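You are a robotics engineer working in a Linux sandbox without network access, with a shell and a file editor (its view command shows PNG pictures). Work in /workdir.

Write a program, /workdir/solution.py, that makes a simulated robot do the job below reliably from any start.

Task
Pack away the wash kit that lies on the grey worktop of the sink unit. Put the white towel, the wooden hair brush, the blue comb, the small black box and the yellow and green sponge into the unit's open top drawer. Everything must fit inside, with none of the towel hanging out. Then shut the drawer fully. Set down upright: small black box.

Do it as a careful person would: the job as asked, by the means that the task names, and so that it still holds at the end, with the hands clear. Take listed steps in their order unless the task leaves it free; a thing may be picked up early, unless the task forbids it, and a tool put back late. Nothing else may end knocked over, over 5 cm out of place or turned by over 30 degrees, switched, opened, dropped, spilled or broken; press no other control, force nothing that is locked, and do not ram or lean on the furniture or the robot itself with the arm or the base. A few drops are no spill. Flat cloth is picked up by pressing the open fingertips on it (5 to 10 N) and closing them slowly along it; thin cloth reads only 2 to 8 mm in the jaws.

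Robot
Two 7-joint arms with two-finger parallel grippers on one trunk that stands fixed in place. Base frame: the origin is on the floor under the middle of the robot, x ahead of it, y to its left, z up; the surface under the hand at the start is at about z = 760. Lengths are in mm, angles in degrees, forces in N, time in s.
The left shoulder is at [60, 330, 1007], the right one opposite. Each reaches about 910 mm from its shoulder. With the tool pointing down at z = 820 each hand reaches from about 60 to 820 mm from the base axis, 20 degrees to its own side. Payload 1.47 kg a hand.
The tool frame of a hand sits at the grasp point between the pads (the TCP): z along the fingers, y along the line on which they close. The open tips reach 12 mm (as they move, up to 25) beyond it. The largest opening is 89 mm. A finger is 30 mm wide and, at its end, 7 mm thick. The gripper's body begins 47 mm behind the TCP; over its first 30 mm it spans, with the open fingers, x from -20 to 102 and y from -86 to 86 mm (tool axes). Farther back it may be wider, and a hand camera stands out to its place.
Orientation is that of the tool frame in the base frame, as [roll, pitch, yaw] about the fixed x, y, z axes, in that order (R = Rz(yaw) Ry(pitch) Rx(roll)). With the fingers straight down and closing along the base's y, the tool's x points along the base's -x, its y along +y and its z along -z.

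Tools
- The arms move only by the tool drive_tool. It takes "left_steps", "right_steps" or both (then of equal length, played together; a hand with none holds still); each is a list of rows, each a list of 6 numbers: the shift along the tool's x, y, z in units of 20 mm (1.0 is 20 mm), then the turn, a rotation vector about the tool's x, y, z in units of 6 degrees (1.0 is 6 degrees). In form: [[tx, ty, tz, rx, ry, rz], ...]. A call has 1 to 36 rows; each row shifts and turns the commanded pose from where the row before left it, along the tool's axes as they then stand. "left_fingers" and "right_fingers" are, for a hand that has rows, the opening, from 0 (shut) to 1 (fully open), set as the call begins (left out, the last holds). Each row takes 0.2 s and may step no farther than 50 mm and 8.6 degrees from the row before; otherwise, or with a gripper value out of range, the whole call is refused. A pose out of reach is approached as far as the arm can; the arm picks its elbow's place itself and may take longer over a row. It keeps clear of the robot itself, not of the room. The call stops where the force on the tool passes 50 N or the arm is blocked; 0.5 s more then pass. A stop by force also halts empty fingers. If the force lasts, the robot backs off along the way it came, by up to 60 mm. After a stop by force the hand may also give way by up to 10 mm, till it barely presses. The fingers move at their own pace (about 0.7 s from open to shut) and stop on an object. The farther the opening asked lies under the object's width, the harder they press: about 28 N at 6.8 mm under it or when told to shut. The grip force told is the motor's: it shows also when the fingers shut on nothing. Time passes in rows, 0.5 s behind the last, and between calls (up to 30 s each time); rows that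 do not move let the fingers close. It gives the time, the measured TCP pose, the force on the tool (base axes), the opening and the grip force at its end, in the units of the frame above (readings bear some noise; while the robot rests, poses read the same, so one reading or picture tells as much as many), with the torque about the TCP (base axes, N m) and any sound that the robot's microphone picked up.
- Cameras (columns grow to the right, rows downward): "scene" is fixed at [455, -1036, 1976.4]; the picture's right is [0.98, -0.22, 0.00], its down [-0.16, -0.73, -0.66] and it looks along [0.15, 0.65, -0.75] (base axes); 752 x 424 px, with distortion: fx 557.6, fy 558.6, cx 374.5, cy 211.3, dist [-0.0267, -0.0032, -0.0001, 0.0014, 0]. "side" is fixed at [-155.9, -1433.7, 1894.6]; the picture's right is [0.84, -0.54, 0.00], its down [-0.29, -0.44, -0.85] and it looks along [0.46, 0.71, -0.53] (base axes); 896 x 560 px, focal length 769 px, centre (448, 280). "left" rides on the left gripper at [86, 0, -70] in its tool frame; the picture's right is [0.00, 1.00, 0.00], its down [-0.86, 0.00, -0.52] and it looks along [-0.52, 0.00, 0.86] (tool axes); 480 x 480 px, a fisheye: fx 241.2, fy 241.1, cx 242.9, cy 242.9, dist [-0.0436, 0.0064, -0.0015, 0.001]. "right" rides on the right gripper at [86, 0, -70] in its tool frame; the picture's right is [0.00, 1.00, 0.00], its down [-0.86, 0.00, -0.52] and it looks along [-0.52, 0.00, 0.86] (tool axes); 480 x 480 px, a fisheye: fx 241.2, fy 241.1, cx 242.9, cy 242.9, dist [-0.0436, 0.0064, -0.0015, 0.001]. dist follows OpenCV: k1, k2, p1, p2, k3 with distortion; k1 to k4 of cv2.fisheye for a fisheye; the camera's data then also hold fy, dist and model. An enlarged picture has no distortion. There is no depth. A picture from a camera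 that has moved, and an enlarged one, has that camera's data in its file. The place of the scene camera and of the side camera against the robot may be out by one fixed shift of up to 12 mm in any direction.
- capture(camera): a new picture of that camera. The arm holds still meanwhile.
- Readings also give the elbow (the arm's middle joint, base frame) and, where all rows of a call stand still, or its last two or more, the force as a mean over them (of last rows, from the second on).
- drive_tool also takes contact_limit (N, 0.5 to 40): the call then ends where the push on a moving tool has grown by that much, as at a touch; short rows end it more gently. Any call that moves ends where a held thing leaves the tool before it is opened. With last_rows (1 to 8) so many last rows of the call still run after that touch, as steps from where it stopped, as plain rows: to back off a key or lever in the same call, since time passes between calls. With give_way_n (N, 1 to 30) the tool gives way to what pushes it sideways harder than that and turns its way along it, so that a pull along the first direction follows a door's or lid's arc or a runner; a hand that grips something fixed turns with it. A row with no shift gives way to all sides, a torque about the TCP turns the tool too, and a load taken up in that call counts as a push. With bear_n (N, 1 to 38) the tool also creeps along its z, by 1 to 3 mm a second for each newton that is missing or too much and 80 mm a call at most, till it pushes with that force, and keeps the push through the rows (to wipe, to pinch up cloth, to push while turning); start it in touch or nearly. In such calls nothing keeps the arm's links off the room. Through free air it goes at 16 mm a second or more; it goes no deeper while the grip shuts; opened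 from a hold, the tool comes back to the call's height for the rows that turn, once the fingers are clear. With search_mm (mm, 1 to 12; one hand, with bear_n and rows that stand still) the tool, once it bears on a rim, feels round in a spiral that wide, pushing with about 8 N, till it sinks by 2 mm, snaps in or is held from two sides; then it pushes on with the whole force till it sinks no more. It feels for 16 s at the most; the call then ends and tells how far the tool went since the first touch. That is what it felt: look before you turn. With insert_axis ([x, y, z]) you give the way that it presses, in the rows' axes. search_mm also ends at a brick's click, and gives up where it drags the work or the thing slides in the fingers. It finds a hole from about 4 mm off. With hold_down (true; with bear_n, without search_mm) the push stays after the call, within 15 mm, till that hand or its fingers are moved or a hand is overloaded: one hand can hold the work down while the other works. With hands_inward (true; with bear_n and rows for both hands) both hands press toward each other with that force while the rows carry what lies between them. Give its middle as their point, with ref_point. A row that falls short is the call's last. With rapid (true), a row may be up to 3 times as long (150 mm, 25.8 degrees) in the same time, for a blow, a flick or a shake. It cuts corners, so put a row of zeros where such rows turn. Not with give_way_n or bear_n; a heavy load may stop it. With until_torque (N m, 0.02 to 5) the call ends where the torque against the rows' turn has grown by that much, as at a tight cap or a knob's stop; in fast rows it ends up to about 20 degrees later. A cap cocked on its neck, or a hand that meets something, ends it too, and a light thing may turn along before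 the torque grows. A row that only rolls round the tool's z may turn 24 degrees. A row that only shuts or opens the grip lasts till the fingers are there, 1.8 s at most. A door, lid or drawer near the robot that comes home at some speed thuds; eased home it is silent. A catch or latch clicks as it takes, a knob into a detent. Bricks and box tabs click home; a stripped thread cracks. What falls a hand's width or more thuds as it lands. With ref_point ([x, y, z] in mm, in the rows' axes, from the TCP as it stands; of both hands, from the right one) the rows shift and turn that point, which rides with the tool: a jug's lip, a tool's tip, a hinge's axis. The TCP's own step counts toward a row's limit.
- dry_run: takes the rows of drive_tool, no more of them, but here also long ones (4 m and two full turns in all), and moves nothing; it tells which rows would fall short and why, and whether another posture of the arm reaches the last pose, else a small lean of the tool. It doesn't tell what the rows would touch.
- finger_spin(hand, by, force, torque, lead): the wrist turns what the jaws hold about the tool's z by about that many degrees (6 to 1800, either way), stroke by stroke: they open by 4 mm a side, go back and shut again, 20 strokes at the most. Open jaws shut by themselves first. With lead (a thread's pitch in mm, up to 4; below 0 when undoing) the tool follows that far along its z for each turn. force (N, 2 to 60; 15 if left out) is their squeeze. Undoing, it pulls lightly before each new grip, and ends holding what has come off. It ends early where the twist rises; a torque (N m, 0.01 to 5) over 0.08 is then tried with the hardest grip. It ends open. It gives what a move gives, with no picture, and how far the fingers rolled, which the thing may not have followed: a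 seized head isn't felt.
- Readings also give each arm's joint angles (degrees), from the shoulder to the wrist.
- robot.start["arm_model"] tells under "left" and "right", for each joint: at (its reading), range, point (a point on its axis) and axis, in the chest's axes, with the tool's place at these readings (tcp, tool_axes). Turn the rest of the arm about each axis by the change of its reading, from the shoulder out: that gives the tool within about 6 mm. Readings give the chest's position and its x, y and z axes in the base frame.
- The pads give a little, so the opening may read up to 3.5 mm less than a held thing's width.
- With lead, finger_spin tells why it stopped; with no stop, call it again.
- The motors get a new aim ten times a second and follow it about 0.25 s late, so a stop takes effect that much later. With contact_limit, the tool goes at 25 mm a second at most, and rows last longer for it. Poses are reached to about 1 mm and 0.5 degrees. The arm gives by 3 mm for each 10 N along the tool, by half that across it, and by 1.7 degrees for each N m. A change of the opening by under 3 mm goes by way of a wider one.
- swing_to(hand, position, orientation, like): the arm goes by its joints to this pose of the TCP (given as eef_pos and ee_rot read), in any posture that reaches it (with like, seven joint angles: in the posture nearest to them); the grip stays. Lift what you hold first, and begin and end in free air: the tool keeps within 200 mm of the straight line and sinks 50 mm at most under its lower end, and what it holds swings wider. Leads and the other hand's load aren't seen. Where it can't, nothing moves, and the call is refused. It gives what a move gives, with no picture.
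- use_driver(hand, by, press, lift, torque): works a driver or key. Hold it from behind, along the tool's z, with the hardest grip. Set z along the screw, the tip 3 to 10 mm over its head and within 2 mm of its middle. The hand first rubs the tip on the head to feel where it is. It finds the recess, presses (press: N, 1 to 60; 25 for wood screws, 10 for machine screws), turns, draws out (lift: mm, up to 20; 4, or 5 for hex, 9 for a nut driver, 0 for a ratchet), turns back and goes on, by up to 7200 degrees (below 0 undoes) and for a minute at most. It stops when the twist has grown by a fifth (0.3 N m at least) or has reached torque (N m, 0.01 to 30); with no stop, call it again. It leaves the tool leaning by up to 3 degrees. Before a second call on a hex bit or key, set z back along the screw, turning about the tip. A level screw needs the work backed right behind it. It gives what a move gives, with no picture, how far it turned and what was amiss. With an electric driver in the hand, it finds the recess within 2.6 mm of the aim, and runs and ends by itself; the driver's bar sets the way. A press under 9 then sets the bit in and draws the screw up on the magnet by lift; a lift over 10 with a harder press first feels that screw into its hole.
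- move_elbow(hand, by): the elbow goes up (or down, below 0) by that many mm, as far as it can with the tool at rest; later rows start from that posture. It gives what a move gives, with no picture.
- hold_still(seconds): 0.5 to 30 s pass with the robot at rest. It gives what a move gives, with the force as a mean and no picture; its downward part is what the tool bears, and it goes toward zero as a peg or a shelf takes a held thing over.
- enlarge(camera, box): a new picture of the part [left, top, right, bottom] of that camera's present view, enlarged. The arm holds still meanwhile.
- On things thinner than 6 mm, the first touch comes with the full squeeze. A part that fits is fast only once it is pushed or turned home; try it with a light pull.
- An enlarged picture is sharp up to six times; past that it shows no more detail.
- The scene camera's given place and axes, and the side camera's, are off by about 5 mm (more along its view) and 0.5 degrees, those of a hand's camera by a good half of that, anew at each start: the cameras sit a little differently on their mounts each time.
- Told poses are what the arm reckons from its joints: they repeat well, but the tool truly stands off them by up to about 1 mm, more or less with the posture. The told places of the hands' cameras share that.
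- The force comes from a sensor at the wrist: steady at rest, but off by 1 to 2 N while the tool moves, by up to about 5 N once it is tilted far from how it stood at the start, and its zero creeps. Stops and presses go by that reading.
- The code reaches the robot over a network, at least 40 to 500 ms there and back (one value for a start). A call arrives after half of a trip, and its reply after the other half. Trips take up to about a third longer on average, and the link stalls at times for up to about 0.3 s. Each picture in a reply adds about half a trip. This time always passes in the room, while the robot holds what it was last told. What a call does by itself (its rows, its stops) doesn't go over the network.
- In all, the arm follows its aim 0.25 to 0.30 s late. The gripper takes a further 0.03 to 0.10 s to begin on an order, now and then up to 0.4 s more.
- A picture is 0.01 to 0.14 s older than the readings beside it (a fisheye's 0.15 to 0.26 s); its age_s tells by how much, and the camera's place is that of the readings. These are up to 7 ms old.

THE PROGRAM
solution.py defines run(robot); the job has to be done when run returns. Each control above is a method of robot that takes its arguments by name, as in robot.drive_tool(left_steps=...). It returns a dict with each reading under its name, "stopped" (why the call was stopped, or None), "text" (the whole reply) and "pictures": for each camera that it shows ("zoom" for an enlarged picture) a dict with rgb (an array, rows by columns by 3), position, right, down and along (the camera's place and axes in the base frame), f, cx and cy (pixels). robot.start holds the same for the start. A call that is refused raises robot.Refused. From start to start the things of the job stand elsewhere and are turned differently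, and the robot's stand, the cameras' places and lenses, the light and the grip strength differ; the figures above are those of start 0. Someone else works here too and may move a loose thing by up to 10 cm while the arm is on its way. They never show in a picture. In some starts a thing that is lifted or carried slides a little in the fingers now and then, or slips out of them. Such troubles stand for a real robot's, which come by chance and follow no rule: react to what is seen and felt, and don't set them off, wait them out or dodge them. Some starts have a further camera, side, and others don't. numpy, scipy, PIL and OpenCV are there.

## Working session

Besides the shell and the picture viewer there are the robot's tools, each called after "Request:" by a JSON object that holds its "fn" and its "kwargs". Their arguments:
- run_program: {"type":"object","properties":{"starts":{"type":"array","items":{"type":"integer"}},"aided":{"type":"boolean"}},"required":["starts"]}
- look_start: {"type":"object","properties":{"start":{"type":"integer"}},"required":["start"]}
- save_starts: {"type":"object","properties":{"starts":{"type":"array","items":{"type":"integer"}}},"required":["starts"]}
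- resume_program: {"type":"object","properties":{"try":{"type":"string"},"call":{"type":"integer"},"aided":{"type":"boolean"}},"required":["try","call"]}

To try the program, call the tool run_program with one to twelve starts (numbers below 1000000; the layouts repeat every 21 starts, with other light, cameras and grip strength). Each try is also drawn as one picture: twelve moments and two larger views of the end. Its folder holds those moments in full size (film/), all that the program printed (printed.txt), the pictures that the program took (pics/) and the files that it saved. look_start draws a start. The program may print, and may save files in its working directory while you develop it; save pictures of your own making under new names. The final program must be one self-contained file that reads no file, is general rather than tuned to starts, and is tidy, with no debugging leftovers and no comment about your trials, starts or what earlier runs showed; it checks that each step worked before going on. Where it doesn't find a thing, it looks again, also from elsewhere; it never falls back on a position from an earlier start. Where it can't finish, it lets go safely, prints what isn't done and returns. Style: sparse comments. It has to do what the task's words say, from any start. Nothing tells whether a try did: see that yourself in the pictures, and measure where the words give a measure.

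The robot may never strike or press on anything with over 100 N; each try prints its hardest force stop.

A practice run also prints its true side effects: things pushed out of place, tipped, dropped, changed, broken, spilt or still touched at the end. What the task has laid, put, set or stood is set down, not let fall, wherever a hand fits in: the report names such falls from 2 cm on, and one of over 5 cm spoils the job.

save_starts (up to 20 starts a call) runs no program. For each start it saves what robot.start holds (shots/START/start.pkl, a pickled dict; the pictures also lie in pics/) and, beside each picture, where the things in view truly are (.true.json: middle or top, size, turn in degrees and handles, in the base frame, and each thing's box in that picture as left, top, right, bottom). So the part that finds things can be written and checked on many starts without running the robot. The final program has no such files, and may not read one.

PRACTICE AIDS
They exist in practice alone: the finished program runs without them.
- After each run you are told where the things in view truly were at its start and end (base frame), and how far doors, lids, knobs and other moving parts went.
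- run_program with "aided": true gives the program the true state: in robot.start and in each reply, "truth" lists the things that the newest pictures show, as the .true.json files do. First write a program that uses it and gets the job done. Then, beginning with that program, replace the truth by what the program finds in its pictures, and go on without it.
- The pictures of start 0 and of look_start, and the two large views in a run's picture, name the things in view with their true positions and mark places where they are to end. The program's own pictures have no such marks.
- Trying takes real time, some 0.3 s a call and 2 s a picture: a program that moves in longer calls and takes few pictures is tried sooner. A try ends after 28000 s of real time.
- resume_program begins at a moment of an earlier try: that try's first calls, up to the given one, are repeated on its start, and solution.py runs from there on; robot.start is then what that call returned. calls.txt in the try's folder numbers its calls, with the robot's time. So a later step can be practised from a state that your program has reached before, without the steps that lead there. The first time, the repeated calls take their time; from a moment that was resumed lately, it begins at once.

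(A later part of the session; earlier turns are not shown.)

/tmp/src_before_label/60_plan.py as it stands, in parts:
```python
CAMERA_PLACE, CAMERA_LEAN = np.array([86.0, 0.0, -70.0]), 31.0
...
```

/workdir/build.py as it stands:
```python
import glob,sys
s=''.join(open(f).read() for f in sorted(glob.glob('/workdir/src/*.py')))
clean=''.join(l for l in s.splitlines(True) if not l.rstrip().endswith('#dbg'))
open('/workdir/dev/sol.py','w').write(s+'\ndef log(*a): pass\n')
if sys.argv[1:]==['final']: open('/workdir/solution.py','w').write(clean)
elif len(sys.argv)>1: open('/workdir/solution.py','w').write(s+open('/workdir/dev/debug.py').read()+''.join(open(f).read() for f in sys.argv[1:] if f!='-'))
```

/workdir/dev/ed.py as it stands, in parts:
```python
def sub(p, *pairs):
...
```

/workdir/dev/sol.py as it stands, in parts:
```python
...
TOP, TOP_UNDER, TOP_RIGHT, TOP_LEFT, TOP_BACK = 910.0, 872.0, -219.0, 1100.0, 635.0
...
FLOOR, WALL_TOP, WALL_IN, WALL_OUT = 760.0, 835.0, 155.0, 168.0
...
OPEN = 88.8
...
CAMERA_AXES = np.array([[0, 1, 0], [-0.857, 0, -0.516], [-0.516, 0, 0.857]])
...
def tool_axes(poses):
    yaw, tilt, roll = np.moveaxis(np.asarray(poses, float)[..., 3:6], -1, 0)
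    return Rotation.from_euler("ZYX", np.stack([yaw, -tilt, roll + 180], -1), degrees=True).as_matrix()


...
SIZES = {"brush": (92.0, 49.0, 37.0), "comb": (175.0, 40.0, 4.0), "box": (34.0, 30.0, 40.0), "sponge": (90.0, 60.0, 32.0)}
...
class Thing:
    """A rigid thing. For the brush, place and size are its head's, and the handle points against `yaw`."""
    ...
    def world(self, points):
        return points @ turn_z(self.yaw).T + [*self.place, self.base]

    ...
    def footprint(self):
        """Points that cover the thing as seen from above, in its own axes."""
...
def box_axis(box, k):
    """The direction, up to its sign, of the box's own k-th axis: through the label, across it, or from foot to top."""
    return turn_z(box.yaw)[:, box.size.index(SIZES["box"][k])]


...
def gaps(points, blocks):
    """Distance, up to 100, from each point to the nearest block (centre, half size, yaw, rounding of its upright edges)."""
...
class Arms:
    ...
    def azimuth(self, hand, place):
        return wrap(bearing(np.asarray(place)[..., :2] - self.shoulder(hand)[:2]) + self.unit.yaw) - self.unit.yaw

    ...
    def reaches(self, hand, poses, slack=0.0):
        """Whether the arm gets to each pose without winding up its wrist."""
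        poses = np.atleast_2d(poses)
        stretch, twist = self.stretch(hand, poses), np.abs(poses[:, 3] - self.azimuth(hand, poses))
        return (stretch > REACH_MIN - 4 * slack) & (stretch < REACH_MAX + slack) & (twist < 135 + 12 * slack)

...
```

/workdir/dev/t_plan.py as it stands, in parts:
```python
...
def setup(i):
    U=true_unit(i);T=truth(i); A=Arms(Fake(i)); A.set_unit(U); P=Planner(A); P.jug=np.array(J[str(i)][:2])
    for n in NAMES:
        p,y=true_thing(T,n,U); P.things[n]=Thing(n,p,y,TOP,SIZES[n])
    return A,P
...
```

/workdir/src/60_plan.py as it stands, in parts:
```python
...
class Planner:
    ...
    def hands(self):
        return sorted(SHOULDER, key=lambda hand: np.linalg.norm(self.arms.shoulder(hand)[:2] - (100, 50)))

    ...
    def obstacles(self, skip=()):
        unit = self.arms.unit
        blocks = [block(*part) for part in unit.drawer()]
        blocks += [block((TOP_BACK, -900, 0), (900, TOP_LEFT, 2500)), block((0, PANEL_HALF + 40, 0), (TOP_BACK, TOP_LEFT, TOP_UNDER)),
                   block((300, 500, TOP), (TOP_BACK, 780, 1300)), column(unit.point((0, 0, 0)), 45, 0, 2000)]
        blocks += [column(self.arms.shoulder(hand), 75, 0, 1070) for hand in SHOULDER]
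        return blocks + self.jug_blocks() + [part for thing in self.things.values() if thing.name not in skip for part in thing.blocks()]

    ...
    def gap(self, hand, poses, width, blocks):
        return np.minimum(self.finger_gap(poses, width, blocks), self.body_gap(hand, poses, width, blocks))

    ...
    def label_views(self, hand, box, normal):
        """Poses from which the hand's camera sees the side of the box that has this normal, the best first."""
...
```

View /workdir/pics/m.png

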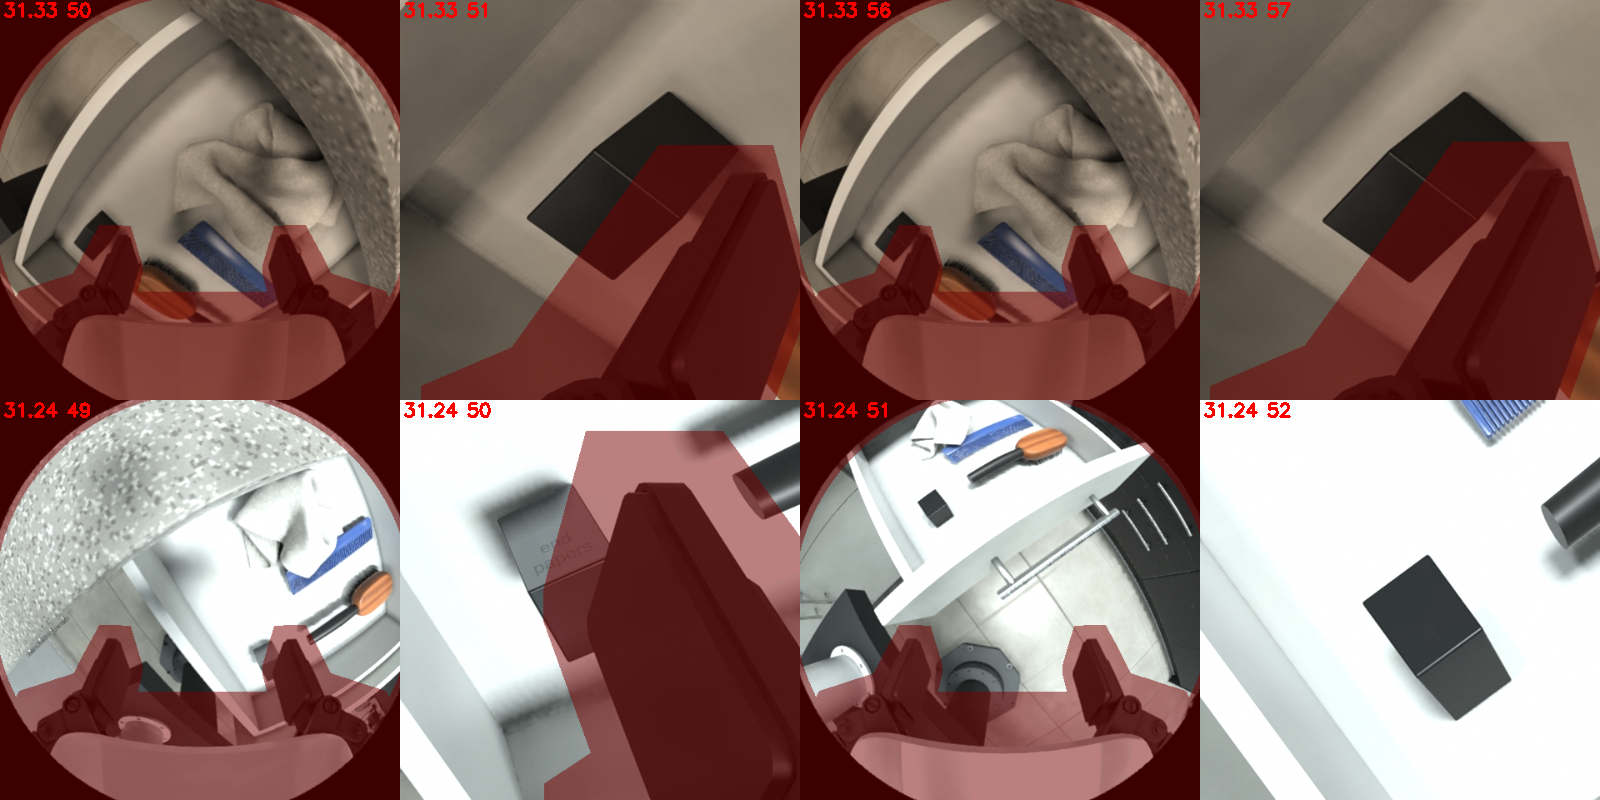

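```bash
cd /workdir/dev; cat t_lying.py; cat t_plan.py | head -60; cat ../src/50_arms.py
```

```text
from t_plan import *
rng=np.random.default_rng(int(sys.argv[1])); N=int(sys.argv[2]); tot=[0,0]
for i in map(int,sys.argv[3:]):
    for trial in range(N):
        A,P=setup(i); A.aim[P.hands[0]]=next(P.viewpoints(P.hands[0],(-130,0,780),390))
        o=P.things['box']
        P.things['brush']=Thing('brush',np.array((-190,-85 if i%2 else -5),float),-90. if i%2 else 90.,FLOOR,SIZES['brush']); P.things['comb']=Thing('comb',np.array((-112,-52.)),90.,FLOOR,SIZES['comb'])
        inside=trial%2; kind=trial//2%3
        for _ in range(200):
            pl=np.array([rng.uniform(-260,-60),rng.uniform(-130,130)]) if inside else o.place+rng.uniform(0,1)*((60,20)-o.place)+rng.normal(0,15,2)
            t=Thing('box',pl,rng.uniform(0,360),FLOOR if inside else TOP,resting_shapes('box')[kind])
            pts=t.world(t.footprint())
            if gaps(pts+[0,0,2],P.obstacles(('box',))).min()>3: break
        P.box_up=box_axis(t,2)*(-1 if kind==0 else 1)
        true_up=P.box_up
        if kind==2: P.box_up=None
        P.things['box']=t; ok=False; t0=time.time(); steps=[]; shifts=0
        for k in range(9):
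            m=next(P.moves(P.things['box'],shifts<3),None)
            if not m: break
            shifts+=not m.goal.in_drawer and m.goal.size==P.things['box'].size
            true_up=tool_axes(m.path[-1])@(true_up@tool_axes(m.grasp))
            P.things['box']=m.goal; steps.append(m)
            P.box_up=true_up if P.box_up is not None or abs(box_axis(m.goal,0)[2])<.5 else None
            if P.stowed(m.goal): ok=true_up[2]>0.9; break
        tot[0]+=ok; tot[1]+=1
        print(i,'ok ' if ok else 'BAD',kind,f(t.place),'%.0f'%wrap(t.yaw),'gap %.0f'%gaps(pts+[0,0,2],P.obstacles(('box',))).min(),[f(m.grasp[3:5])+'>'+f(m.path[-1][[0,1,3,4]]) for m in steps],'%.1fs'%(time.time()-t0),flush=True)
print(tot)
from sol import *
import pickle,json,sys,time
from camlib import truth
from t_things import true_unit,true_thing,NAMES
J=json.load(open('jugs.json'))
class Fake:
    Refused=Exception
    def __init__(s,i): s.start=pickle.load(open(f'../shots/{i}/start.pkl','rb'))
    def dry_run(s,**k): return {'text':'ok'}
def setup(i):
    U=true_unit(i);T=truth(i); A=Arms(Fake(i)); A.set_unit(U); P=Planner(A); P.jug=np.array(J[str(i)][:2])
    for n in NAMES:
        p,y=true_thing(T,n,U); P.things[n]=Thing(n,p,y,TOP,SIZES[n])
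    return A,P
def f(p): return '('+' '.join('%.0f'%x for x in p)+')'
def pack(A,P,out):
    ok=True
    for n in NAMES:
        fetched=False
        for k in range(4):
            t=time.time(); m=next(P.moves(P.things[n],k<2),None)
            if not m: out.append(f'   {n} NO MOVE {f(P.things[n].place)} {P.things[n].yaw:.0f} {time.time()-t:.1f}s'); ok=False; break
            r=P.route(m.hand,m.hover,m.opening)
            out.append(f'   {n} {m.hand} {f(m.grasp[:5])} o{m.opening:.0f} s{A.stretch(m.hand,m.grasp)[0]:.0f} j{P.gap(m.hand,m.grasp,m.opening,P.jug_blocks())[0]:.0f} h{m.path[0][2]-m.grasp[2]:.0f} n{len(m.path)} d{m.depth:.0f} -> {f(m.path[-1][:5])} s{A.stretch(m.hand,m.path[-1])[0]:.0f} {"" if m.goal.in_drawer else "FETCH"} route {len(r) if r else "NONE"} {time.time()-t:.1f}s')
            P.things[n]=m.goal; A.aim[m.hand]=m.path[-2]+[0,0,60,0,0,0]; fetched=True
            if m.goal.in_drawer: break
    return ok
if __name__=='__main__':
  for i in map(int,sys.argv[1:]):
    A,P=setup(i); out=[]
    print(i,[ (h,len(P.route(h,P.park(h),OPEN) or [])) for h in P.hands],[f(next(P.viewpoints(P.hands[0],t,d,o),[])) for t,d,o in (((-130,0,780),390,0),((220,200,910),380,20),((280,-60,910),380,-20))])
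    A.aim[P.hands[0]]=next(P.viewpoints(P.hands[0],(-130,0,780),390))
    pack(A,P,out); print('\n'.join(out))


@functools.cache
def hand_spheres(width):
    """The gripper as spheres (x, y, z, radius) in tool axes: the fingers, and all the rest."""
    tip, half = tip_reach(width), width / 2
    knuckle = np.array([np.interp(width, [0, 30, 58, OPEN], values) for values in ([45, 60, 70, 79], [-42, -46, -54, -68])])
    fingers, rest = [], []
    for side in (-1, 1):
        fingers += [(x, side * (half + 3.5), tip - d, 3.5) for x in (-12.5, 0, 12.5) for d in (3.5, 12, 21, 30, 39)]
        fingers += [(0, side * (half + 6), tip - d, 7.5) for d in (14, 22, 30)]
        joint = np.array([half + 7, tip - 45])
        for y, z in [*np.linspace(joint, knuckle, 4), *np.linspace(knuckle, (48, -88), 3)[1:]]:
            rest.append((0, side * y, z, 10))
        rest += [(side * 7, y, -58, 11) for y in (-40, 40)]
        for z, depth in ((-57, 15), (-75, 17), (-95, 20), (-118, 23), (-142, 26)):
            rest += [(side * depth, y, z, 11) for y in (-41, -20, 0, 20, 41)]
    rest += [(0, y, z, 25) for y in (-27, 27) for z in (-85, -110, -135)]
    rest += [(-47, y, z, 10) for y in (-9, 9) for z in (-90, -101, -112)]
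    rest += [(93, 0, -82, 19), (70, 0, -101, 8), (52, 0, -113, 8)]
    rest += [(0, 0, z, 42) for z in (-165, -200, -235, -265)] + [(0, 0, -165, 57)]
    return np.array(fingers), np.array(rest)


def block(low, high):
    return (*np.add(low, high) / 2, *np.subtract(high, low) / 2, 0, 0)


def gaps(points, blocks):
    """Distance, up to 100, from each point to the nearest block (centre, half size, yaw, rounding of its upright edges)."""
    nearest = np.full(points.shape[:-1], 100.0)
    low, high = points.reshape(-1, 3).min(0) - 100, points.reshape(-1, 3).max(0) + 100
    for u, v, z, a, b, c, yaw, radius in blocks:
        extent = np.array([a, b, c] if yaw == 0 else [a + b, a + b, c])
        if np.any([u, v, z] + extent < low) or np.any([u, v, z] - extent > high):
            continue
        local = np.abs((points - [u, v, z]) @ turn_z(yaw)) - [a - radius, b - radius, c]
        x, y, up = np.moveaxis(local, -1, 0)
        flat = np.hypot(np.maximum(x, 0), np.maximum(y, 0)) + np.minimum(np.maximum(x, y), 0) - radius
        nearest = np.minimum(nearest, np.hypot(np.maximum(flat, 0), np.maximum(up, 0)) + np.minimum(np.maximum(flat, up), 0))
    return nearest


def in_space(poses, points):
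    poses = np.atleast_2d(poses)
    return poses[:, None, :3] + np.einsum("nij,kj->nki", tool_axes(poses), points[:, :3])


def between(start, end, step, turn):
    """Evenly spaced poses after `start`, up to `end`."""
    change = np.subtract(end, start)
    count = int(max(np.linalg.norm(change[:3]) / step, np.linalg.norm(change[3:]) / turn)) + 1
    return start + np.outer(np.arange(1, count + 1) / count, change)


def along(waypoints, step=18.0, turn=8.0):
    return np.vstack([waypoints[0], *(between(a, b, step, turn) for a, b in zip(waypoints, waypoints[1:]))])


def rows_for(poses):
    axes = tool_axes(poses)
    shifts = np.einsum("nji,nj->ni", axes[:-1], np.diff(poses[:, :3], axis=0))
    turns = Rotation.from_matrix(np.swapaxes(axes[:-1], 1, 2) @ axes[1:]).as_rotvec(degrees=True)
    return np.c_[shifts / 20, turns / 6].tolist()


class Arms:
    """The robot's arms and hand cameras, addressed in the unit's frame."""

    def __init__(self, robot):
        self.robot, self.reading = robot, robot.start
        self.unit, self.aim, self.elbow_play = None, {}, 20.0

    def set_unit(self, unit):
        self.unit = unit
        self.aim = {hand: self.measured(hand) for hand in SHOULDER}

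    def shoulder(self, hand):
        return self.unit.point(SHOULDER[hand])

    def azimuth(self, hand, place):
        return wrap(bearing(np.asarray(place)[..., :2] - self.shoulder(hand)[:2]) + self.unit.yaw) - self.unit.yaw

    def unwound(self, hand, poses):
        """The same poses with the yaw that twists the wrist least."""
        poses = np.array(poses, float)
        azimuth = self.azimuth(hand, poses)
        poses[..., 3] = azimuth + wrap(poses[..., 3] - azimuth)
        return poses

    def measured(self, hand):
        roll, pitch, yaw = self.reading[hand + "_ee_rot"]
        place = self.unit.point(self.reading[hand + "_eef_pos"])
        twist = self.reading[hand + "_joint angles"][6] * (1 if hand == "left" else -1)
        near = self.azimuth(hand, place) + twist
        return np.r_[place, near + wrap(yaw - self.unit.yaw - near), -pitch, wrap(roll - 180)]

    def width(self, hand):
        return self.reading[hand + "_gripper_width"]

    def force(self, hand):
        return np.array(self.reading[hand + "_contact_force"]) @ turn_z(self.unit.yaw)

    def wrist(self, hand, poses):
        poses = np.atleast_2d(poses)
        down = tool_axes(poses)[..., 2]
        behind = poses[:, :3] - WRIST_BACK * down
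        inward = self.shoulder(hand) - behind
        inward -= down * np.sum(inward * down, 1)[:, None]
        inward /= np.linalg.norm(inward, axis=1)[:, None] + 1e-9
        return behind + WRIST_ASIDE * inward, inward, np.cross(inward, down)

    def stretch(self, hand, poses):
        return np.linalg.norm(self.wrist(hand, poses)[0] - self.shoulder(hand), axis=1)

    def forearm_axes(self, hand, wrist):
        """With the elbow up: the way from the wrist back to the shoulder, its upward normal, and the forearm's angle to it."""
        back = self.shoulder(hand) - wrist
        span = np.linalg.norm(back, axis=1)[:, None]
        up = [0, 0, 1] - back * back[:, 2:] / span ** 2
        angle = np.arccos(((span ** 2 + FOREARM ** 2 - UPPER_ARM ** 2) / (2 * span * FOREARM)).clip(0, 1))
        return back / span, up / (np.linalg.norm(up, axis=1)[:, None] + 1e-9), angle

    def reaches(self, hand, poses, slack=0.0):
        """Whether the arm gets to each pose without winding up its wrist."""
        poses = np.atleast_2d(poses)
        stretch, twist = self.stretch(hand, poses), np.abs(poses[:, 3] - self.azimuth(hand, poses))
        return (stretch > REACH_MIN - 4 * slack) & (stretch < REACH_MAX + slack) & (twist < 135 + 12 * slack)

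    def wrist_bent(self, hand, poses, least):
        """Whether the hand points at least this far below the forearm's line; a straight wrist may flip over."""
        down = tool_axes(poses)[..., 2]
        back, up, angle = self.forearm_axes(hand, self.wrist(hand, poses)[0])
        angle = angle + np.radians(12.5)
        straight = -np.sum(down * (back * np.cos(angle) + up * np.sin(angle)), 1)
        upward = np.sum(down * (up * np.cos(angle) - back * np.sin(angle)), 1)
        return (straight < np.cos(np.radians(least))) & (upward < 0.5 * np.sqrt(1 - straight.clip(-1, 1) ** 2))

    def forearm(self, hand, poses):
        """Spheres round the wrist and the forearm."""
        wrist, inward, aside = self.wrist(hand, poses)
        back, up, angle = self.forearm_axes(hand, wrist)
        way = back * np.cos(angle) + 0.7 * up * np.sin(angle)
        return np.stack([wrist - 38 * inward, wrist + 40 * aside, wrist - 40 * aside]
                        + [wrist + d * way for d in (0, 70, 140, 210, 280)], 1), 50.0

    def drive(self, hand, rows, width=None, **options):
        if width is not None:
            options[hand + "_fingers"] = float(np.clip(width / OPEN, 0, 1))
        self.reading = self.robot.drive_tool(**{hand + "_steps": rows}, **options)
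        return self.reading["stopped"]

    def move(self, hand, waypoints, step=42.0, width=None, **options):
        """Go through the waypoints with a short rest at each; gives the reason for a stop, or None."""
        poses = [self.aim[hand]]
        for waypoint in waypoints:
            poses += [*between(poses[-1], waypoint, step, 7.5), np.array(waypoint, float)]
        stopped = None
        for first in range(0, len(poses) - 1, 36):
            stopped = self.drive(hand, rows_for(np.array(poses[first:first + 37])), width, **options)
            width = None
            if stopped:
                break
        now = self.measured(hand)
        now[3] = poses[-1][3] + wrap(now[3] - poses[-1][3]) if not stopped else now[3]
        arrived = not stopped and np.all(np.abs(now - poses[-1]) < [2.5, 2.5, 2.5, 1.2, 1.2, 1.2])
        self.aim[hand] = poses[-1] if arrived else now
        return stopped

    def go(self, hand, waypoints, **options):
        """A move through free air, which has to arrive."""
        for _ in range(2):
            stopped = self.move(hand, waypoints, **options)
            miss = np.abs(self.aim[hand] - waypoints[-1])
            if stopped or miss.max() > 25:
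                raise Trouble(stopped or "the arm fell short")
            if not miss.any():
                return
            waypoints, options = waypoints[-1:], {}

    def fingers(self, hand, width, rows=1, **options):
        stopped = self.drive(hand, [[0.0] * 6] * rows, width, **options)
        if options:
            self.aim[hand] = self.measured(hand)
        return stopped

    def tidy_posture(self, hand):
        """Keep the elbow up and the wrist unflipped, so that the joints stay far from their ends."""
        joints, pose = self.reading[hand + "_joint angles"], self.aim[hand]
        if abs(joints[2]) > 95 or abs(joints[4]) > 135 or joints[5] < 0:
            inward, yaw = -heading(self.azimuth(hand, pose)), self.azimuth(hand, (0, 0)) + self.unit.yaw
            ways = ([raised(pose, 40), np.r_[pose[:2] + d * inward, max(pose[2], 1160), pose[3:]]] for d in (0, 80, 160))
            way = next((way for way in ways if self.feasible(hand, way)), None)
            if way:
                self.go(hand, way)
                home, first = np.r_[SHOULDER[hand][:2] + 440 * heading(yaw), 1200], yaw if hand == "right" else -yaw
                with contextlib.suppress(self.robot.Refused):
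                    self.reading = self.robot.swing_to(hand=hand, position=home.tolist(), orientation=[180, 0, float(yaw)],
                                                       like=[float(first), 5, 0, 85, 0, 85, 0])
                self.aim[hand] = self.measured(hand)
            log("swing", joints, bool(way), self.reading[hand + "_joint angles"])  #dbg
        elif abs(joints[2]) > self.elbow_play:
            with contextlib.suppress(self.robot.Refused):
                self.reading = self.robot.move_elbow(hand=hand, by=150)
            self.aim[hand] = self.measured(hand)
            self.elbow_play = max(abs(self.reading[hand + "_joint angles"][2]) + 8, 30)
            log("elbow", joints, self.reading[hand + "_joint angles"])  #dbg

    def feasible(self, hand, waypoints):
        poses = along([self.aim[hand], *waypoints], 200, 30)
        try:
            return "short" not in self.robot.dry_run(**{hand + "_steps": rows_for(poses)})["text"]
        except self.robot.Refused:
            return False

    def picture(self, camera, box=None):
        reply = self.robot.capture(camera=camera) if box is None else self.robot.enlarge(camera=camera, box=box)
        self.shot = reply  #dbg
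        picture = reply["pictures"][camera if box is None else "zoom"]
        return View(picture, camera, self.width(camera)) if camera in SHOULDER else View(picture)
```

```bash
cd /workdir; cat src/10_models.py; sed -n 120,320p src/40_things.py; sed -n 200,222p src/60_plan.py
```

```text
"""Pack the wash kit into the open top drawer of the sink unit and shut the drawer.

Work is done in the unit's frame: the origin lies on the floor under the worktop's front
edge, in line with the drawer's middle; u points into the unit, v to its left, z up.
A pose is (u, v, z, yaw, tilt, roll): the camera side of the hand faces `yaw`, and `tilt`
swings the fingers from straight down toward that side.
"""
import contextlib
import functools
import heapq
import itertools
from dataclasses import dataclass, field, replace

import cv2
import numpy as np
from scipy import fft, ndimage
from scipy.optimize import least_squares, minimize
from scipy.spatial import cKDTree
from scipy.spatial.transform import Rotation

# The sink unit. Along u, the drawer's parts are given for the shut drawer.
TOP, TOP_UNDER, TOP_RIGHT, TOP_LEFT, TOP_BACK = 910.0, 872.0, -219.0, 1100.0, 635.0
SINK_RIM, SINK_BOWL = (91.0, 363.0), (128.5, 398.0, 497.0, 865.0)
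FLOOR, WALL_TOP, WALL_IN, WALL_OUT = 760.0, 835.0, 155.0, 168.0
PANEL_OUT, PANEL_IN, PANEL_TOP, PANEL_HALF = 41.4, 59.5, 866.0, 198.5
INNER_FRONT, INNER_BACK, PULL_MAX = 72.0, 558.0, 480.0
BAR_U, BAR_Z, BAR_HALF, BAR_RADIUS = 4.4, 796.0, 98.0, 6.0
JUG_HEIGHT, JUG_FOOT, JUG_RIM, JUG_HANDLE = 145.0, 49.5, 60.5, 102.0

SHOULDER = {"left": (60.0, 330.0, 1007.0), "right": (60.0, -330.0, 1007.0)}
UPPER_ARM, FOREARM, WRIST_BACK, WRIST_ASIDE = 298.0, 351.0, 247.0, 76.0
REACH_MIN, REACH_MAX = 215.0, 638.0
OPEN = 88.8
CAMERA_PLACE, CAMERA_LEAN = np.array([86.0, 0.0, -70.0]), 31.0
CAMERA_AXES = np.array([[0, 1, 0], [-0.857, 0, -0.516], [-0.516, 0, 0.857]])


def tip_reach(width):
    """How far the fingertips stand beyond the TCP at this opening."""
    return float(np.interp(width, [0, 14, 27, 40, 53, 71, OPEN], [25.2, 25.5, 25.2, 24.3, 22.5, 18.5, 12.4]))


def wrap(angle, period=360.0):
    return (angle + period / 2) % period - period / 2


def heading(angle):
    return np.array([np.cos(np.radians(angle)), np.sin(np.radians(angle))])


def bearing(vector):
    vector = np.asarray(vector)
    return np.degrees(np.arctan2(vector[..., 1], vector[..., 0]))


def turn_z(angle):
    c, s = heading(angle)
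    return np.array([[c, -s, 0], [s, c, 0], [0, 0, 1.0]])


def corners(low, high):
    return np.array(list(itertools.product(*zip(low, high))), float)


def tool_axes(poses):
    yaw, tilt, roll = np.moveaxis(np.asarray(poses, float)[..., 3:6], -1, 0)
    return Rotation.from_euler("ZYX", np.stack([yaw, -tilt, roll + 180], -1), degrees=True).as_matrix()


def raised(pose, by):
    return np.asarray(pose, float) + [0, 0, by, 0, 0, 0]


class Trouble(Exception):
    """A step did not go as planned."""
            cv2.fillConvexPoly(mask, cv2.convexHull(np.int32(self.view.project(points).clip(-9e3, 9e3))), 1)
        return mask > 0

    def confirms(self, thing):
        """Whether the thing still shows where it is expected."""
        if thing.name == "box":
            seen = self._match_box(thing.world(np.array([0, 0, 20])) - self.view.origin, [thing.size])
            if seen and seen.error < 5:
                return np.linalg.norm(seen.place - thing.place) < 9
        half = np.array(thing.size[:2]) / 2 - 7
        pixels = self.view.project(thing.world(plane_grid(*[np.linspace(-h, h, 9) for h in half], 0.75 * thing.size[2])))
        shown = self.view.shows(pixels)
        return shown.sum() < 10 or self.view.sample(self.mask(thing.name), pixels)[shown].mean() > 0.6

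    def find(self, name, known):
        """The best fit of the thing's shape to a blob of its colour, or None."""
        if name == "box":
            fits = self._box_fits(known.get("box"), [thing for thing in known.values() if thing.name != "box"])
        else:
            cut = cv2.dilate(np.uint8(~self.area), np.ones((5, 5), np.uint8), borderValue=1) > 0
            fits = [self._fit(name, outline, cut) for outline in outlines(self.mask(name))]
        return min((fit for fit in fits if fit and fit.error < 6), key=lambda fit: fit.error, default=None)

    def _box_fits(self, last, others):
        """Fits to the dark patches of about the box's size, and at its last place."""
        bare, ways = np.ones(self.bright.shape, bool), []
        for other in others:
            bare &= ~self.covered(other, 1)
        for darkness in (0.55, 0.45, 0.35):
            blobs = [self.rays[outline[:, 1], outline[:, 0]] for outline in outlines(self.mask("box", darkness) & bare)]
            ways += [rays.mean(0) for rays in blobs if 12 < self._spread(rays) < 55
                     and all(self._spread(np.array([rays.mean(0), way])) > 6 for way in ways)]
        ways += [last.world(np.array([0, 0, 20])) - self.view.origin] if last else []
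        usual = last.size if last and last.error < 1.5 else SIZES["box"]
        shapes, blocks = sorted(resting_shapes("box"), key=lambda shape: shape != usual), [part for other in others for part in other.blocks()]
        return [fit for way in ways if (fit := self._match_box(way, shapes))
                and (fit.error < 3 or gaps(fit.world(np.array([[0, 0, 2.0]])), blocks)[0] > 10)]

    def _spread(self, rays):
        return np.linalg.norm(rays - rays.mean(0), axis=1).max() * np.linalg.norm(self._facing(rays.mean(0), 20)[2] - self.view.origin)

    def _facing(self, way, height):
        """The surface that this line of sight meets, the point at that height over it, and two axes across the line."""
        ahead = way / np.linalg.norm(way)
        base = TOP if self.view.origin[2] > TOP + height and self.view.on_plane(ahead, TOP + height)[0] > -12 else FLOOR
        side = np.cross(ahead, self.view.axes[1])
        side /= np.linalg.norm(side)
        return ahead, base, self.view.on_plane(ahead, base + height), np.array([side, np.cross(ahead, side)])

    def _match_box(self, way, shapes, cell=0.8, half=75):
        """Lay the box's outline on the sharp steps round this line of sight; in doubt, the first shape wins."""
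        view = self.view
        ahead, base, middle, plane = self._facing(way, 20)
        distance = np.linalg.norm(middle - view.origin)
        pixel = distance / view.focal[0]
        pixels = view.project(middle + plane_grid(*[np.arange(-half, half + 1) * cell] * 2, 0)[..., :2] @ plane)
        if ahead[2] > -0.4 or not view.shows(pixels[half, half][None])[0]:
            return None
        light = view.sample(ndimage.gaussian_filter(view.log, max(0.4 * cell / pixel, 0.4)), pixels)
        slope = np.stack([ndimage.gaussian_filter(light, max(0.4 * pixel / cell, 0.7), order=k) for k in ((1, 0), (0, 1))], -1)
        shown = np.float32(view.shows(pixels))
        slope *= shown[..., None] / np.hypot(np.linalg.norm(slope, axis=-1), 0.06 * cell / max(pixel, cell))[..., None]

        def outline(shape, u, v, yaw):
            rays = corners(np.multiply(shape, (-0.5, -0.5, 0)), np.multiply(shape, (0.5, 0.5, 1))) @ turn_z(yaw).T + [u, v, base] - view.origin
            hull = cv2.convexHull(np.float32(rays @ plane.T / (rays @ ahead)[:, None] * distance / cell + half))[:, 0]
            sides = np.roll(hull, -1, 0) - hull
            points = hull + sides * np.linspace(0.04, 0.96, 24)[:, None, None]
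            normals = np.broadcast_to(sides[:, ::-1] * [1, -1] / (24 * np.linalg.norm(sides, axis=1).sum()), points.shape)
            return points.reshape(-1, 2), normals.reshape(-1, 2)

        def misfit(p, shape):
            points, normals = outline(shape, *p)
            match = sum(ndimage.map_coordinates(slope[..., k], points.T, order=1) @ normals[:, k] for k in (0, 1))
            share = ndimage.map_coordinates(shown, points.T, order=1) @ np.linalg.norm(normals, axis=1)
            return 1 - match / (0.25 + 0.75 * share)

        fits = []
        for shape in shapes:
            starts = []
            for yaw in range(0, 180, 6):
                points, normals = outline(shape, *middle[:2], yaw)
                stencil = np.zeros((2 * half - 59, 2 * half - 59, 2), np.float32)
                np.add.at(stencil, tuple(np.round(points - 30).astype(int).clip(0, len(stencil) - 1).T), normals)
                _, score, _, (col, row) = cv2.minMaxLoc(cv2.matchTemplate(np.float32(slope), stencil, cv2.TM_CCORR))
                place = view.on_plane(middle + (np.array([row, col]) - 30) * cell @ plane - view.origin, middle[2])
                starts.append((score, *place[:2], yaw))
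            for _, *start in sorted(starts)[-3:]:
                simplex = np.vstack([start, start + np.diag([1.0, 1.0, 3.0])])
                fit = minimize(misfit, start, (shape,), "Nelder-Mead", options={"initial_simplex": simplex, "xatol": 0.1, "fatol": 1e-3})
                error = 0.6 * pixel + 10 * fit.fun + (0.4 + 0.6 * pixel) * (shape != shapes[0])
                fits.append(Thing("box", fit.x[:2], fit.x[2], base, shape, error))
        best = min(fits, key=lambda fit: fit.error)
        self.dbg = [round(float(min(f.error for f in fits if f.size == sh)), 1) for sh in shapes]  #dbg
        points = outline(best.size, *best.place, best.yaw)[0]
        inner, outer = ((points.mean(0) + (points - points.mean(0)) * k).T for k in (0.75, 1.4))
        around = ndimage.map_coordinates(light, outer, order=1)[ndimage.map_coordinates(shown, outer, order=1) > 0.9]
        dark = len(around) and np.percentile(around, 30) - np.percentile(ndimage.map_coordinates(light, inner, order=1), 15) > 0.3
        body = view.project(best.world(plane_grid([-8, 0, 8], [-8, 0, 8], best.size[2])))
        colour = np.median(view.sample(self.blue - self.red, body))
        self.dbg.append(round(float(colour), 2))  #dbg
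        return best if dark and abs(colour) < 0.18 and self._rests(best, base) else None

    def _rests(self, thing, base):
        return self.unit.support((min(thing.place[0], -1) if base == FLOOR else thing.place[0], thing.place[1])) == base

    def _fit(self, name, outline, cut):
        view, size = self.view, SIZES[name]
        rays = self.rays[outline[:, 1], outline[:, 0]]
        is_cut = cut[outline[:, 1], outline[:, 0]]
        ahead, base, middle, plane = self._facing(rays.mean(0), size[2] / 2)
        distance = np.linalg.norm(middle - view.origin)
        ways = np.array([heading(a) for a in range(0, 360, 10)])

        def flat(vectors):
            return vectors @ plane.T / (vectors @ ahead)[:, None] * distance

        seen = flat(rays)
        area = cv2.contourArea(np.float32(seen))
        usual = size[0] * size[1] * -ahead[2] + size[2] * np.sqrt(size[0] * size[1] * (1 - ahead[2] ** 2))
        if not 0.25 * usual < area < 1.9 * usual or ahead[2] > -0.4:
            return None
        extent = seen @ ways.T
        open_ended = ((extent > extent.max(0) - 1.0) & is_cut[:, None]).mean(0) > 0.3 * (extent > extent.max(0) - 1.0).mean(0)
        extent = extent.max(0)
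        angle = cv2.minAreaRect(np.float32(view.on_plane(rays, middle[2])[:, :2]))[2]
        pixel, fits = distance / view.focal[0], []
        for shape in resting_shapes(name):
            points = Thing(name, middle[:2], 0.0, base, shape).coloured_part()

            def misses(p):
                world = points @ turn_z(p[2]).T + [p[0], p[1], base + p[4]]
                miss = (flat(world - view.origin) @ ways.T).max(0) + p[3] - extent
                play = 4 if base == FLOOR and (p[4] >= 0 or name == "comb") else 0.2
                return np.r_[np.where(open_ended, np.minimum(miss, 0), miss), p[3] / pixel, p[4] / play, (p[:2] - middle[:2]) / 200]

            for yaw in (angle, angle + 90):
                fit = least_squares(misses, [*middle[:2], yaw, 0, 0], loss="soft_l1", max_nfev=25)
                error = np.sqrt(np.mean(fit.fun[:len(ways)] ** 2)) + 0.6 * pixel + 4 * open_ended.mean() + 0.3 * abs(fit.x[3])
                fits.append(Thing(name, fit.x[:2], fit.x[2], base, shape, error))
        best = min(fits, key=lambda fit: fit.error + (0 if fit.stands else 1.2 if name == "brush" else 0.15))
        if not self._rests(best, base):
            return None
        if name == "brush":
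            self._aim_handle(best)
        return best

    def _aim_handle(self, brush):
        """Turn the brush so that its dark handle lies behind the head."""
        along = -brush.size[0] / 2 - np.linspace(10, HANDLE_LENGTH - 8, 14)
        strips = plane_grid(along, [-17, -3, 0, 3, 17], brush.size[2] - (8 if brush.stands else 22))
        scores = {}
        for yaw in brush.yaw + np.r_[np.arange(-14, 15), np.arange(166, 195)]:
            pixels = self.view.project(brush.moved(brush.place, yaw, brush.base).world(strips))
            light = self.view.sample(self.bright, pixels)
            dark = (light[:, [0, 4]].mean(1) - light[:, 1:4].mean(1)) * self.view.shows(pixels).all(1)
            scores[yaw] = dark.clip(-0.3, 1.2).mean()
        yaw = max(scores, key=scores.get)
        if scores[yaw] > 0.15:
            brush.yaw = yaw
        else:
            brush.error += 2.5


def outlines(mask):
    contours = cv2.findContours(mask, cv2.RETR_EXTERNAL, cv2.CHAIN_APPROX_NONE)[0]
    return [contour[:, 0] for contour in sorted(contours, key=cv2.contourArea)[-8:] if len(contour) > 12]


def resting_shapes(name):
    a, b, c = SIZES[name]
    return [(a, b, c), *{"box": [(c, a, b), (c, b, a)], "sponge": [(a, c, b)], "brush": [(a, WOOD + 2 * BRISTLES, b)], "comb": []}[name]]


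def jug_outline_match(scene, grid, band):
    """For each place of the clear jug, how much greener the picture is inside its outline, where it is about as bright."""
    view = scene.view
    green, bright = (cv2.GaussianBlur(layer, (0, 0), 1.2) for layer in (scene.green - scene.red, scene.bright))
    usable = ndimage.binary_erosion(view.clear & (scene.tint < 0.16) & (scene.bright > np.log(45)), iterations=3)
    towards, flare = view.origin - grid, (JUG_RIM - JUG_FOOT) / JUG_HEIGHT
    tangent = np.arccos(((JUG_FOOT + flare * towards[..., 2]) / np.linalg.norm(towards[..., :2], axis=-1)).clip(-1, 1))
    total = 0
    for height, share in [(h, s) for h in range(10, 136, 25) for s in (-1, 1)] + [(0, s) for s in (-0.6, -0.3, 0, 0.3, 0.6)]:
        way = np.radians(bearing(towards)) + share * tangent
        way = np.stack([np.cos(way), np.sin(way), 0 * way], -1)
        inner, outer = (view.project(grid + [0, 0, height] + way * (JUG_FOOT + flare * height + d)) for d in (-band, band))
        greener, brighter = (view.sample(layer, inner) - view.sample(layer, outer) for layer in (green, bright))
        counts = (view.sample(usable, inner) > 0.99) & (view.sample(usable, outer) > 0.99) & (brighter > -0.3) & (brighter < 0.08)
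        total = total + greener.clip(-0.05, 0.05) * counts
    return ndimage.gaussian_filter(total, 1)


def find_jug(scenes):
    grid = plane_grid(np.arange(60, TOP_BACK - 45, 8.0), np.arange(TOP_RIGHT + 50, 400, 8.0), TOP)
    for band, pictures in ((13, scenes), (4, [scene for scene in scenes if scene.view.hand])):
        total = sum(jug_outline_match(scene, grid, band) for scene in pictures)
        place = grid[np.unravel_index(np.argmax(total), total.shape)][:2]
        grid = plane_grid(*(place[:, None] + np.arange(-20, 21, 2)), TOP)
    return place
                continue
            way = np.linspace(poses[k], hovers[k], 6)
            for spare, least in ((26, 6), (15, 6), (11, 2))[:2 + thing.in_drawer]:
                opening = min(width[k] + spare + abs(skew[k]) * 0.6 + skew[k] ** 2 / 150, OPEN)
                gap = min(self.finger_gap(way, opening, others).min() + 2, self.finger_gap(way, opening, thing.blocks()).min() + 4,
                          *[self.body_gap(hand, way, w, others + self.surfaces()).min() for w in (opening, width[k])],
                          self.body_gap(hand, way, width[k], thing.blocks()).min() + 3,
                          self.finger_gap(way, opening, self.surfaces()).min() + 2 if height[k] < 0 else 100)
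                if gap > least:
                    price += max(14 - gap, 0) + (26 - spare) / 2 + 15 * (6 - least) + max(35 - self.gap(hand, way, opening, self.jug_blocks()).min(), 0)
                    yaw = thing.yaw + skew[k]
                    held = thing.moved(places[k, :2] - shift[k] * heading(yaw + turn[k] % 180), yaw, thing.base)
                    heapq.heappush(queue, (price, k, Move(hand, hovers[k], poses[k], opening, width[k], max(-height[k], 0), held)))
                    break

    def neighbours(self, thing, in_drawer):
        """What the thing must keep clear of; the sponge may lie on the comb."""
        return self.obstacles((thing.name, "comb") if thing.name == "sponge" and in_drawer else (thing.name,))

    def spots(self, thing, region):
        """Free places for the thing, as rows of u, v, yaw and cost, the best first."""
        pull, yaws = self.arms.unit.pull, range(0, 360, 30)
        if region == "drawer":
```

```bash
cd /workdir/dev; cat ed.py; python3 - <<'E'
from ed import sub
sub('60',(("        for slope, distance, off, tilt in itertools.product((1.3, 1.9, 2.8), (220, 290)","    @staticmethod\n    def hovers"),
'''        for slope, distance in itertools.product((1.3, 1.9, 2.8), (220, 290, 360)):
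            way = (normal + [0, 0, slope]) / np.hypot(1, slope)
            if gaps(foot + np.outer(np.arange(0, 200, 6), way), blocks).min() > 0:
                poses = np.array([np.r_[foot + distance * way, self.arms.azimuth(hand, foot) + off, tilt, 0]
                                  for off in (0, -30, 30, -60, 60, -90, 90) for tilt in (20, 35, 5, 50, -10, -25)])
                poses[:, :3] -= tool_axes(poses) @ CAMERA_PLACE
                right, down, ahead = (-way @ tool_axes(poses) @ CAMERA_AXES.T).T
                past_fingers = down < np.where(np.abs(right) < 0.12, 0.25, -0.05)
                usable = past_fingers & (ahead > 0.72) & self.arms.reaches(hand, poses, -5)
                yield from (pose for pose in poses[usable] if self.gap(hand, pose, OPEN, blocks)[0] > 20)

'''))
E
cd ..; python3 build.py; sed -n '/def label_views/,/def hovers/p' src/60_plan.py
cat > dev/t_views.py <<'E'
from t_plan import *
rng=np.random.default_rng(int(sys.argv[1])); N=int(sys.argv[2]); tot=np.zeros((2,3),int)
for i in map(int,sys.argv[3:]):
    A,P=setup(i); o=P.things['box']; hand=P.hands[0]; row=[]
    P.things['brush']=Thing('brush',np.array((-190,-85 if i%2 else -5),float),-90. if i%2 else 90.,FLOOR,SIZES['brush']); P.things['comb']=Thing('comb',np.array((-112,-52.)),90.,FLOOR,SIZES['comb'])
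    for trial in range(N):
        inside=trial%2
        for _ in range(200):
            pl=np.array([rng.uniform(-260,-60),rng.uniform(-130,130)]) if inside else o.place+rng.uniform(0,1)*((60,20)-o.place)+rng.normal(0,15,2)
            t=Thing('box',pl,rng.uniform(0,360),FLOOR if inside else TOP,SIZES['box'])
            if trial==1: t=Thing('box',np.array([-190.,100]),0.,FLOOR,SIZES['box'])
            if gaps(t.world(t.footprint())+[0,0,2],P.obstacles(('box',))).min()>3: break
        P.things['box']=t
        n=sum(next(P.label_views(hand,t,s*box_axis(t,0)),None) is not None for s in (1,-1))
        tot[inside,n]+=1; row.append(n)
    print(i,row[::2],row[1::2])
print(tot)
E
cd dev; time python3 t_views.py 0 20 0 1 2 3 4 5 7 10 12 13 19
```

```text
def sub(p, *pairs):
    import glob
    p=glob.glob('/workdir/src/'+p+'*')[0]; s=open(p).read()
    for a,b in pairs:
        if isinstance(a,tuple):
            i=s.index(a[0]); j=s.index(a[1],i) if a[1] else len(s); s=s[:i]+b+s[j:]
        else:
            assert s.count(a)==1, (s.count(a),a)
            s=s.replace(a,b)
    open(p,'w').write(s)
    def label_views(self, hand, box, normal):
        """Poses from which the hand's camera sees the side of the box that has this normal, the best first."""
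        blocks = self.obstacles() + self.surfaces()
        foot = box.world(np.array([0, 0, 6])) + 19 * normal
        for slope, distance in itertools.product((1.3, 1.9, 2.8), (220, 290, 360)):
            way = (normal + [0, 0, slope]) / np.hypot(1, slope)
            if gaps(foot + np.outer(np.arange(0, 200, 6), way), blocks).min() > 0:
                poses = np.array([np.r_[foot + distance * way, self.arms.azimuth(hand, foot) + off, tilt, 0]
                                  for off in (0, -30, 30, -60, 60, -90, 90) for tilt in (20, 35, 5, 50, -10, -25)])
                poses[:, :3] -= tool_axes(poses) @ CAMERA_PLACE
                right, down, ahead = (-way @ tool_axes(poses) @ CAMERA_AXES.T).T
                past_fingers = down < np.where(np.abs(right) < 0.12, 0.25, -0.05)
                usable = past_fingers & (ahead > 0.72) & self.arms.reaches(hand, poses, -5)
                yield from (pose for pose in poses[usable] if self.gap(hand, pose, OPEN, blocks)[0] > 20)

    @staticmethod
    def hovers(poses, back=55.0, up=45.0):
0 [2, 2, 2, 1, 2, 1, 1, 1, 2, 1] [1, 1, 2, 2, 2, 2, 2, 2, 2, 2]
1 [1, 2, 2, 2, 2, 2, 2, 2, 2, 2] [2, 2, 2, 2, 2, 2, 1, 1, 2, 2]
2 [2, 2, 2, 2, 2, 2, 2, 2, 2, 2] [2, 1, 1, 2, 1, 2, 1, 2, 2, 2]
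3 [2, 2, 2, 2, 2, 2, 2, 2, 2, 2] [2, 1, 1, 2, 2, 2, 1, 1, 2, 2]
4 [2, 2, 2, 2, 2, 2, 2, 2, 2, 2] [2, 2, 2, 1, 1, 2, 1, 2, 2, 2]
5 [2, 2, 2, 2, 2, 2, 2, 2, 2, 2] [2, 2, 2, 2, 2, 2, 2, 2, 2, 2]
7 [2, 2, 2, 2, 2, 2, 2, 2, 2, 2] [2, 2, 2, 2, 2, 1, 2, 2, 2, 2]
10 [2, 2, 2, 2, 2, 2, 2, 2, 2, 2] [2, 2, 2, 2, 2, 1, 2, 2, 2, 2]
12 [2, 2, 2, 2, 2, 2, 2, 2, 2, 2] [1, 2, 1, 1, 2, 1, 1, 2, 2, 2]
13 [1, 2, 1, 1, 2, 2, 1, 2, 2, 1] [2, 2, 2, 1, 2, 2, 2, 2, 2, 1]
19 [2, 2, 1, 2, 2, 1, 2, 2, 2, 2] [2, 2, 1, 2, 2, 2, 2, 2, 1, 2]
[[ 0 13 97]
 [ 0 26 84]]
real	0m2.397s
user	0m2.494s
sys	0m0.054s
```

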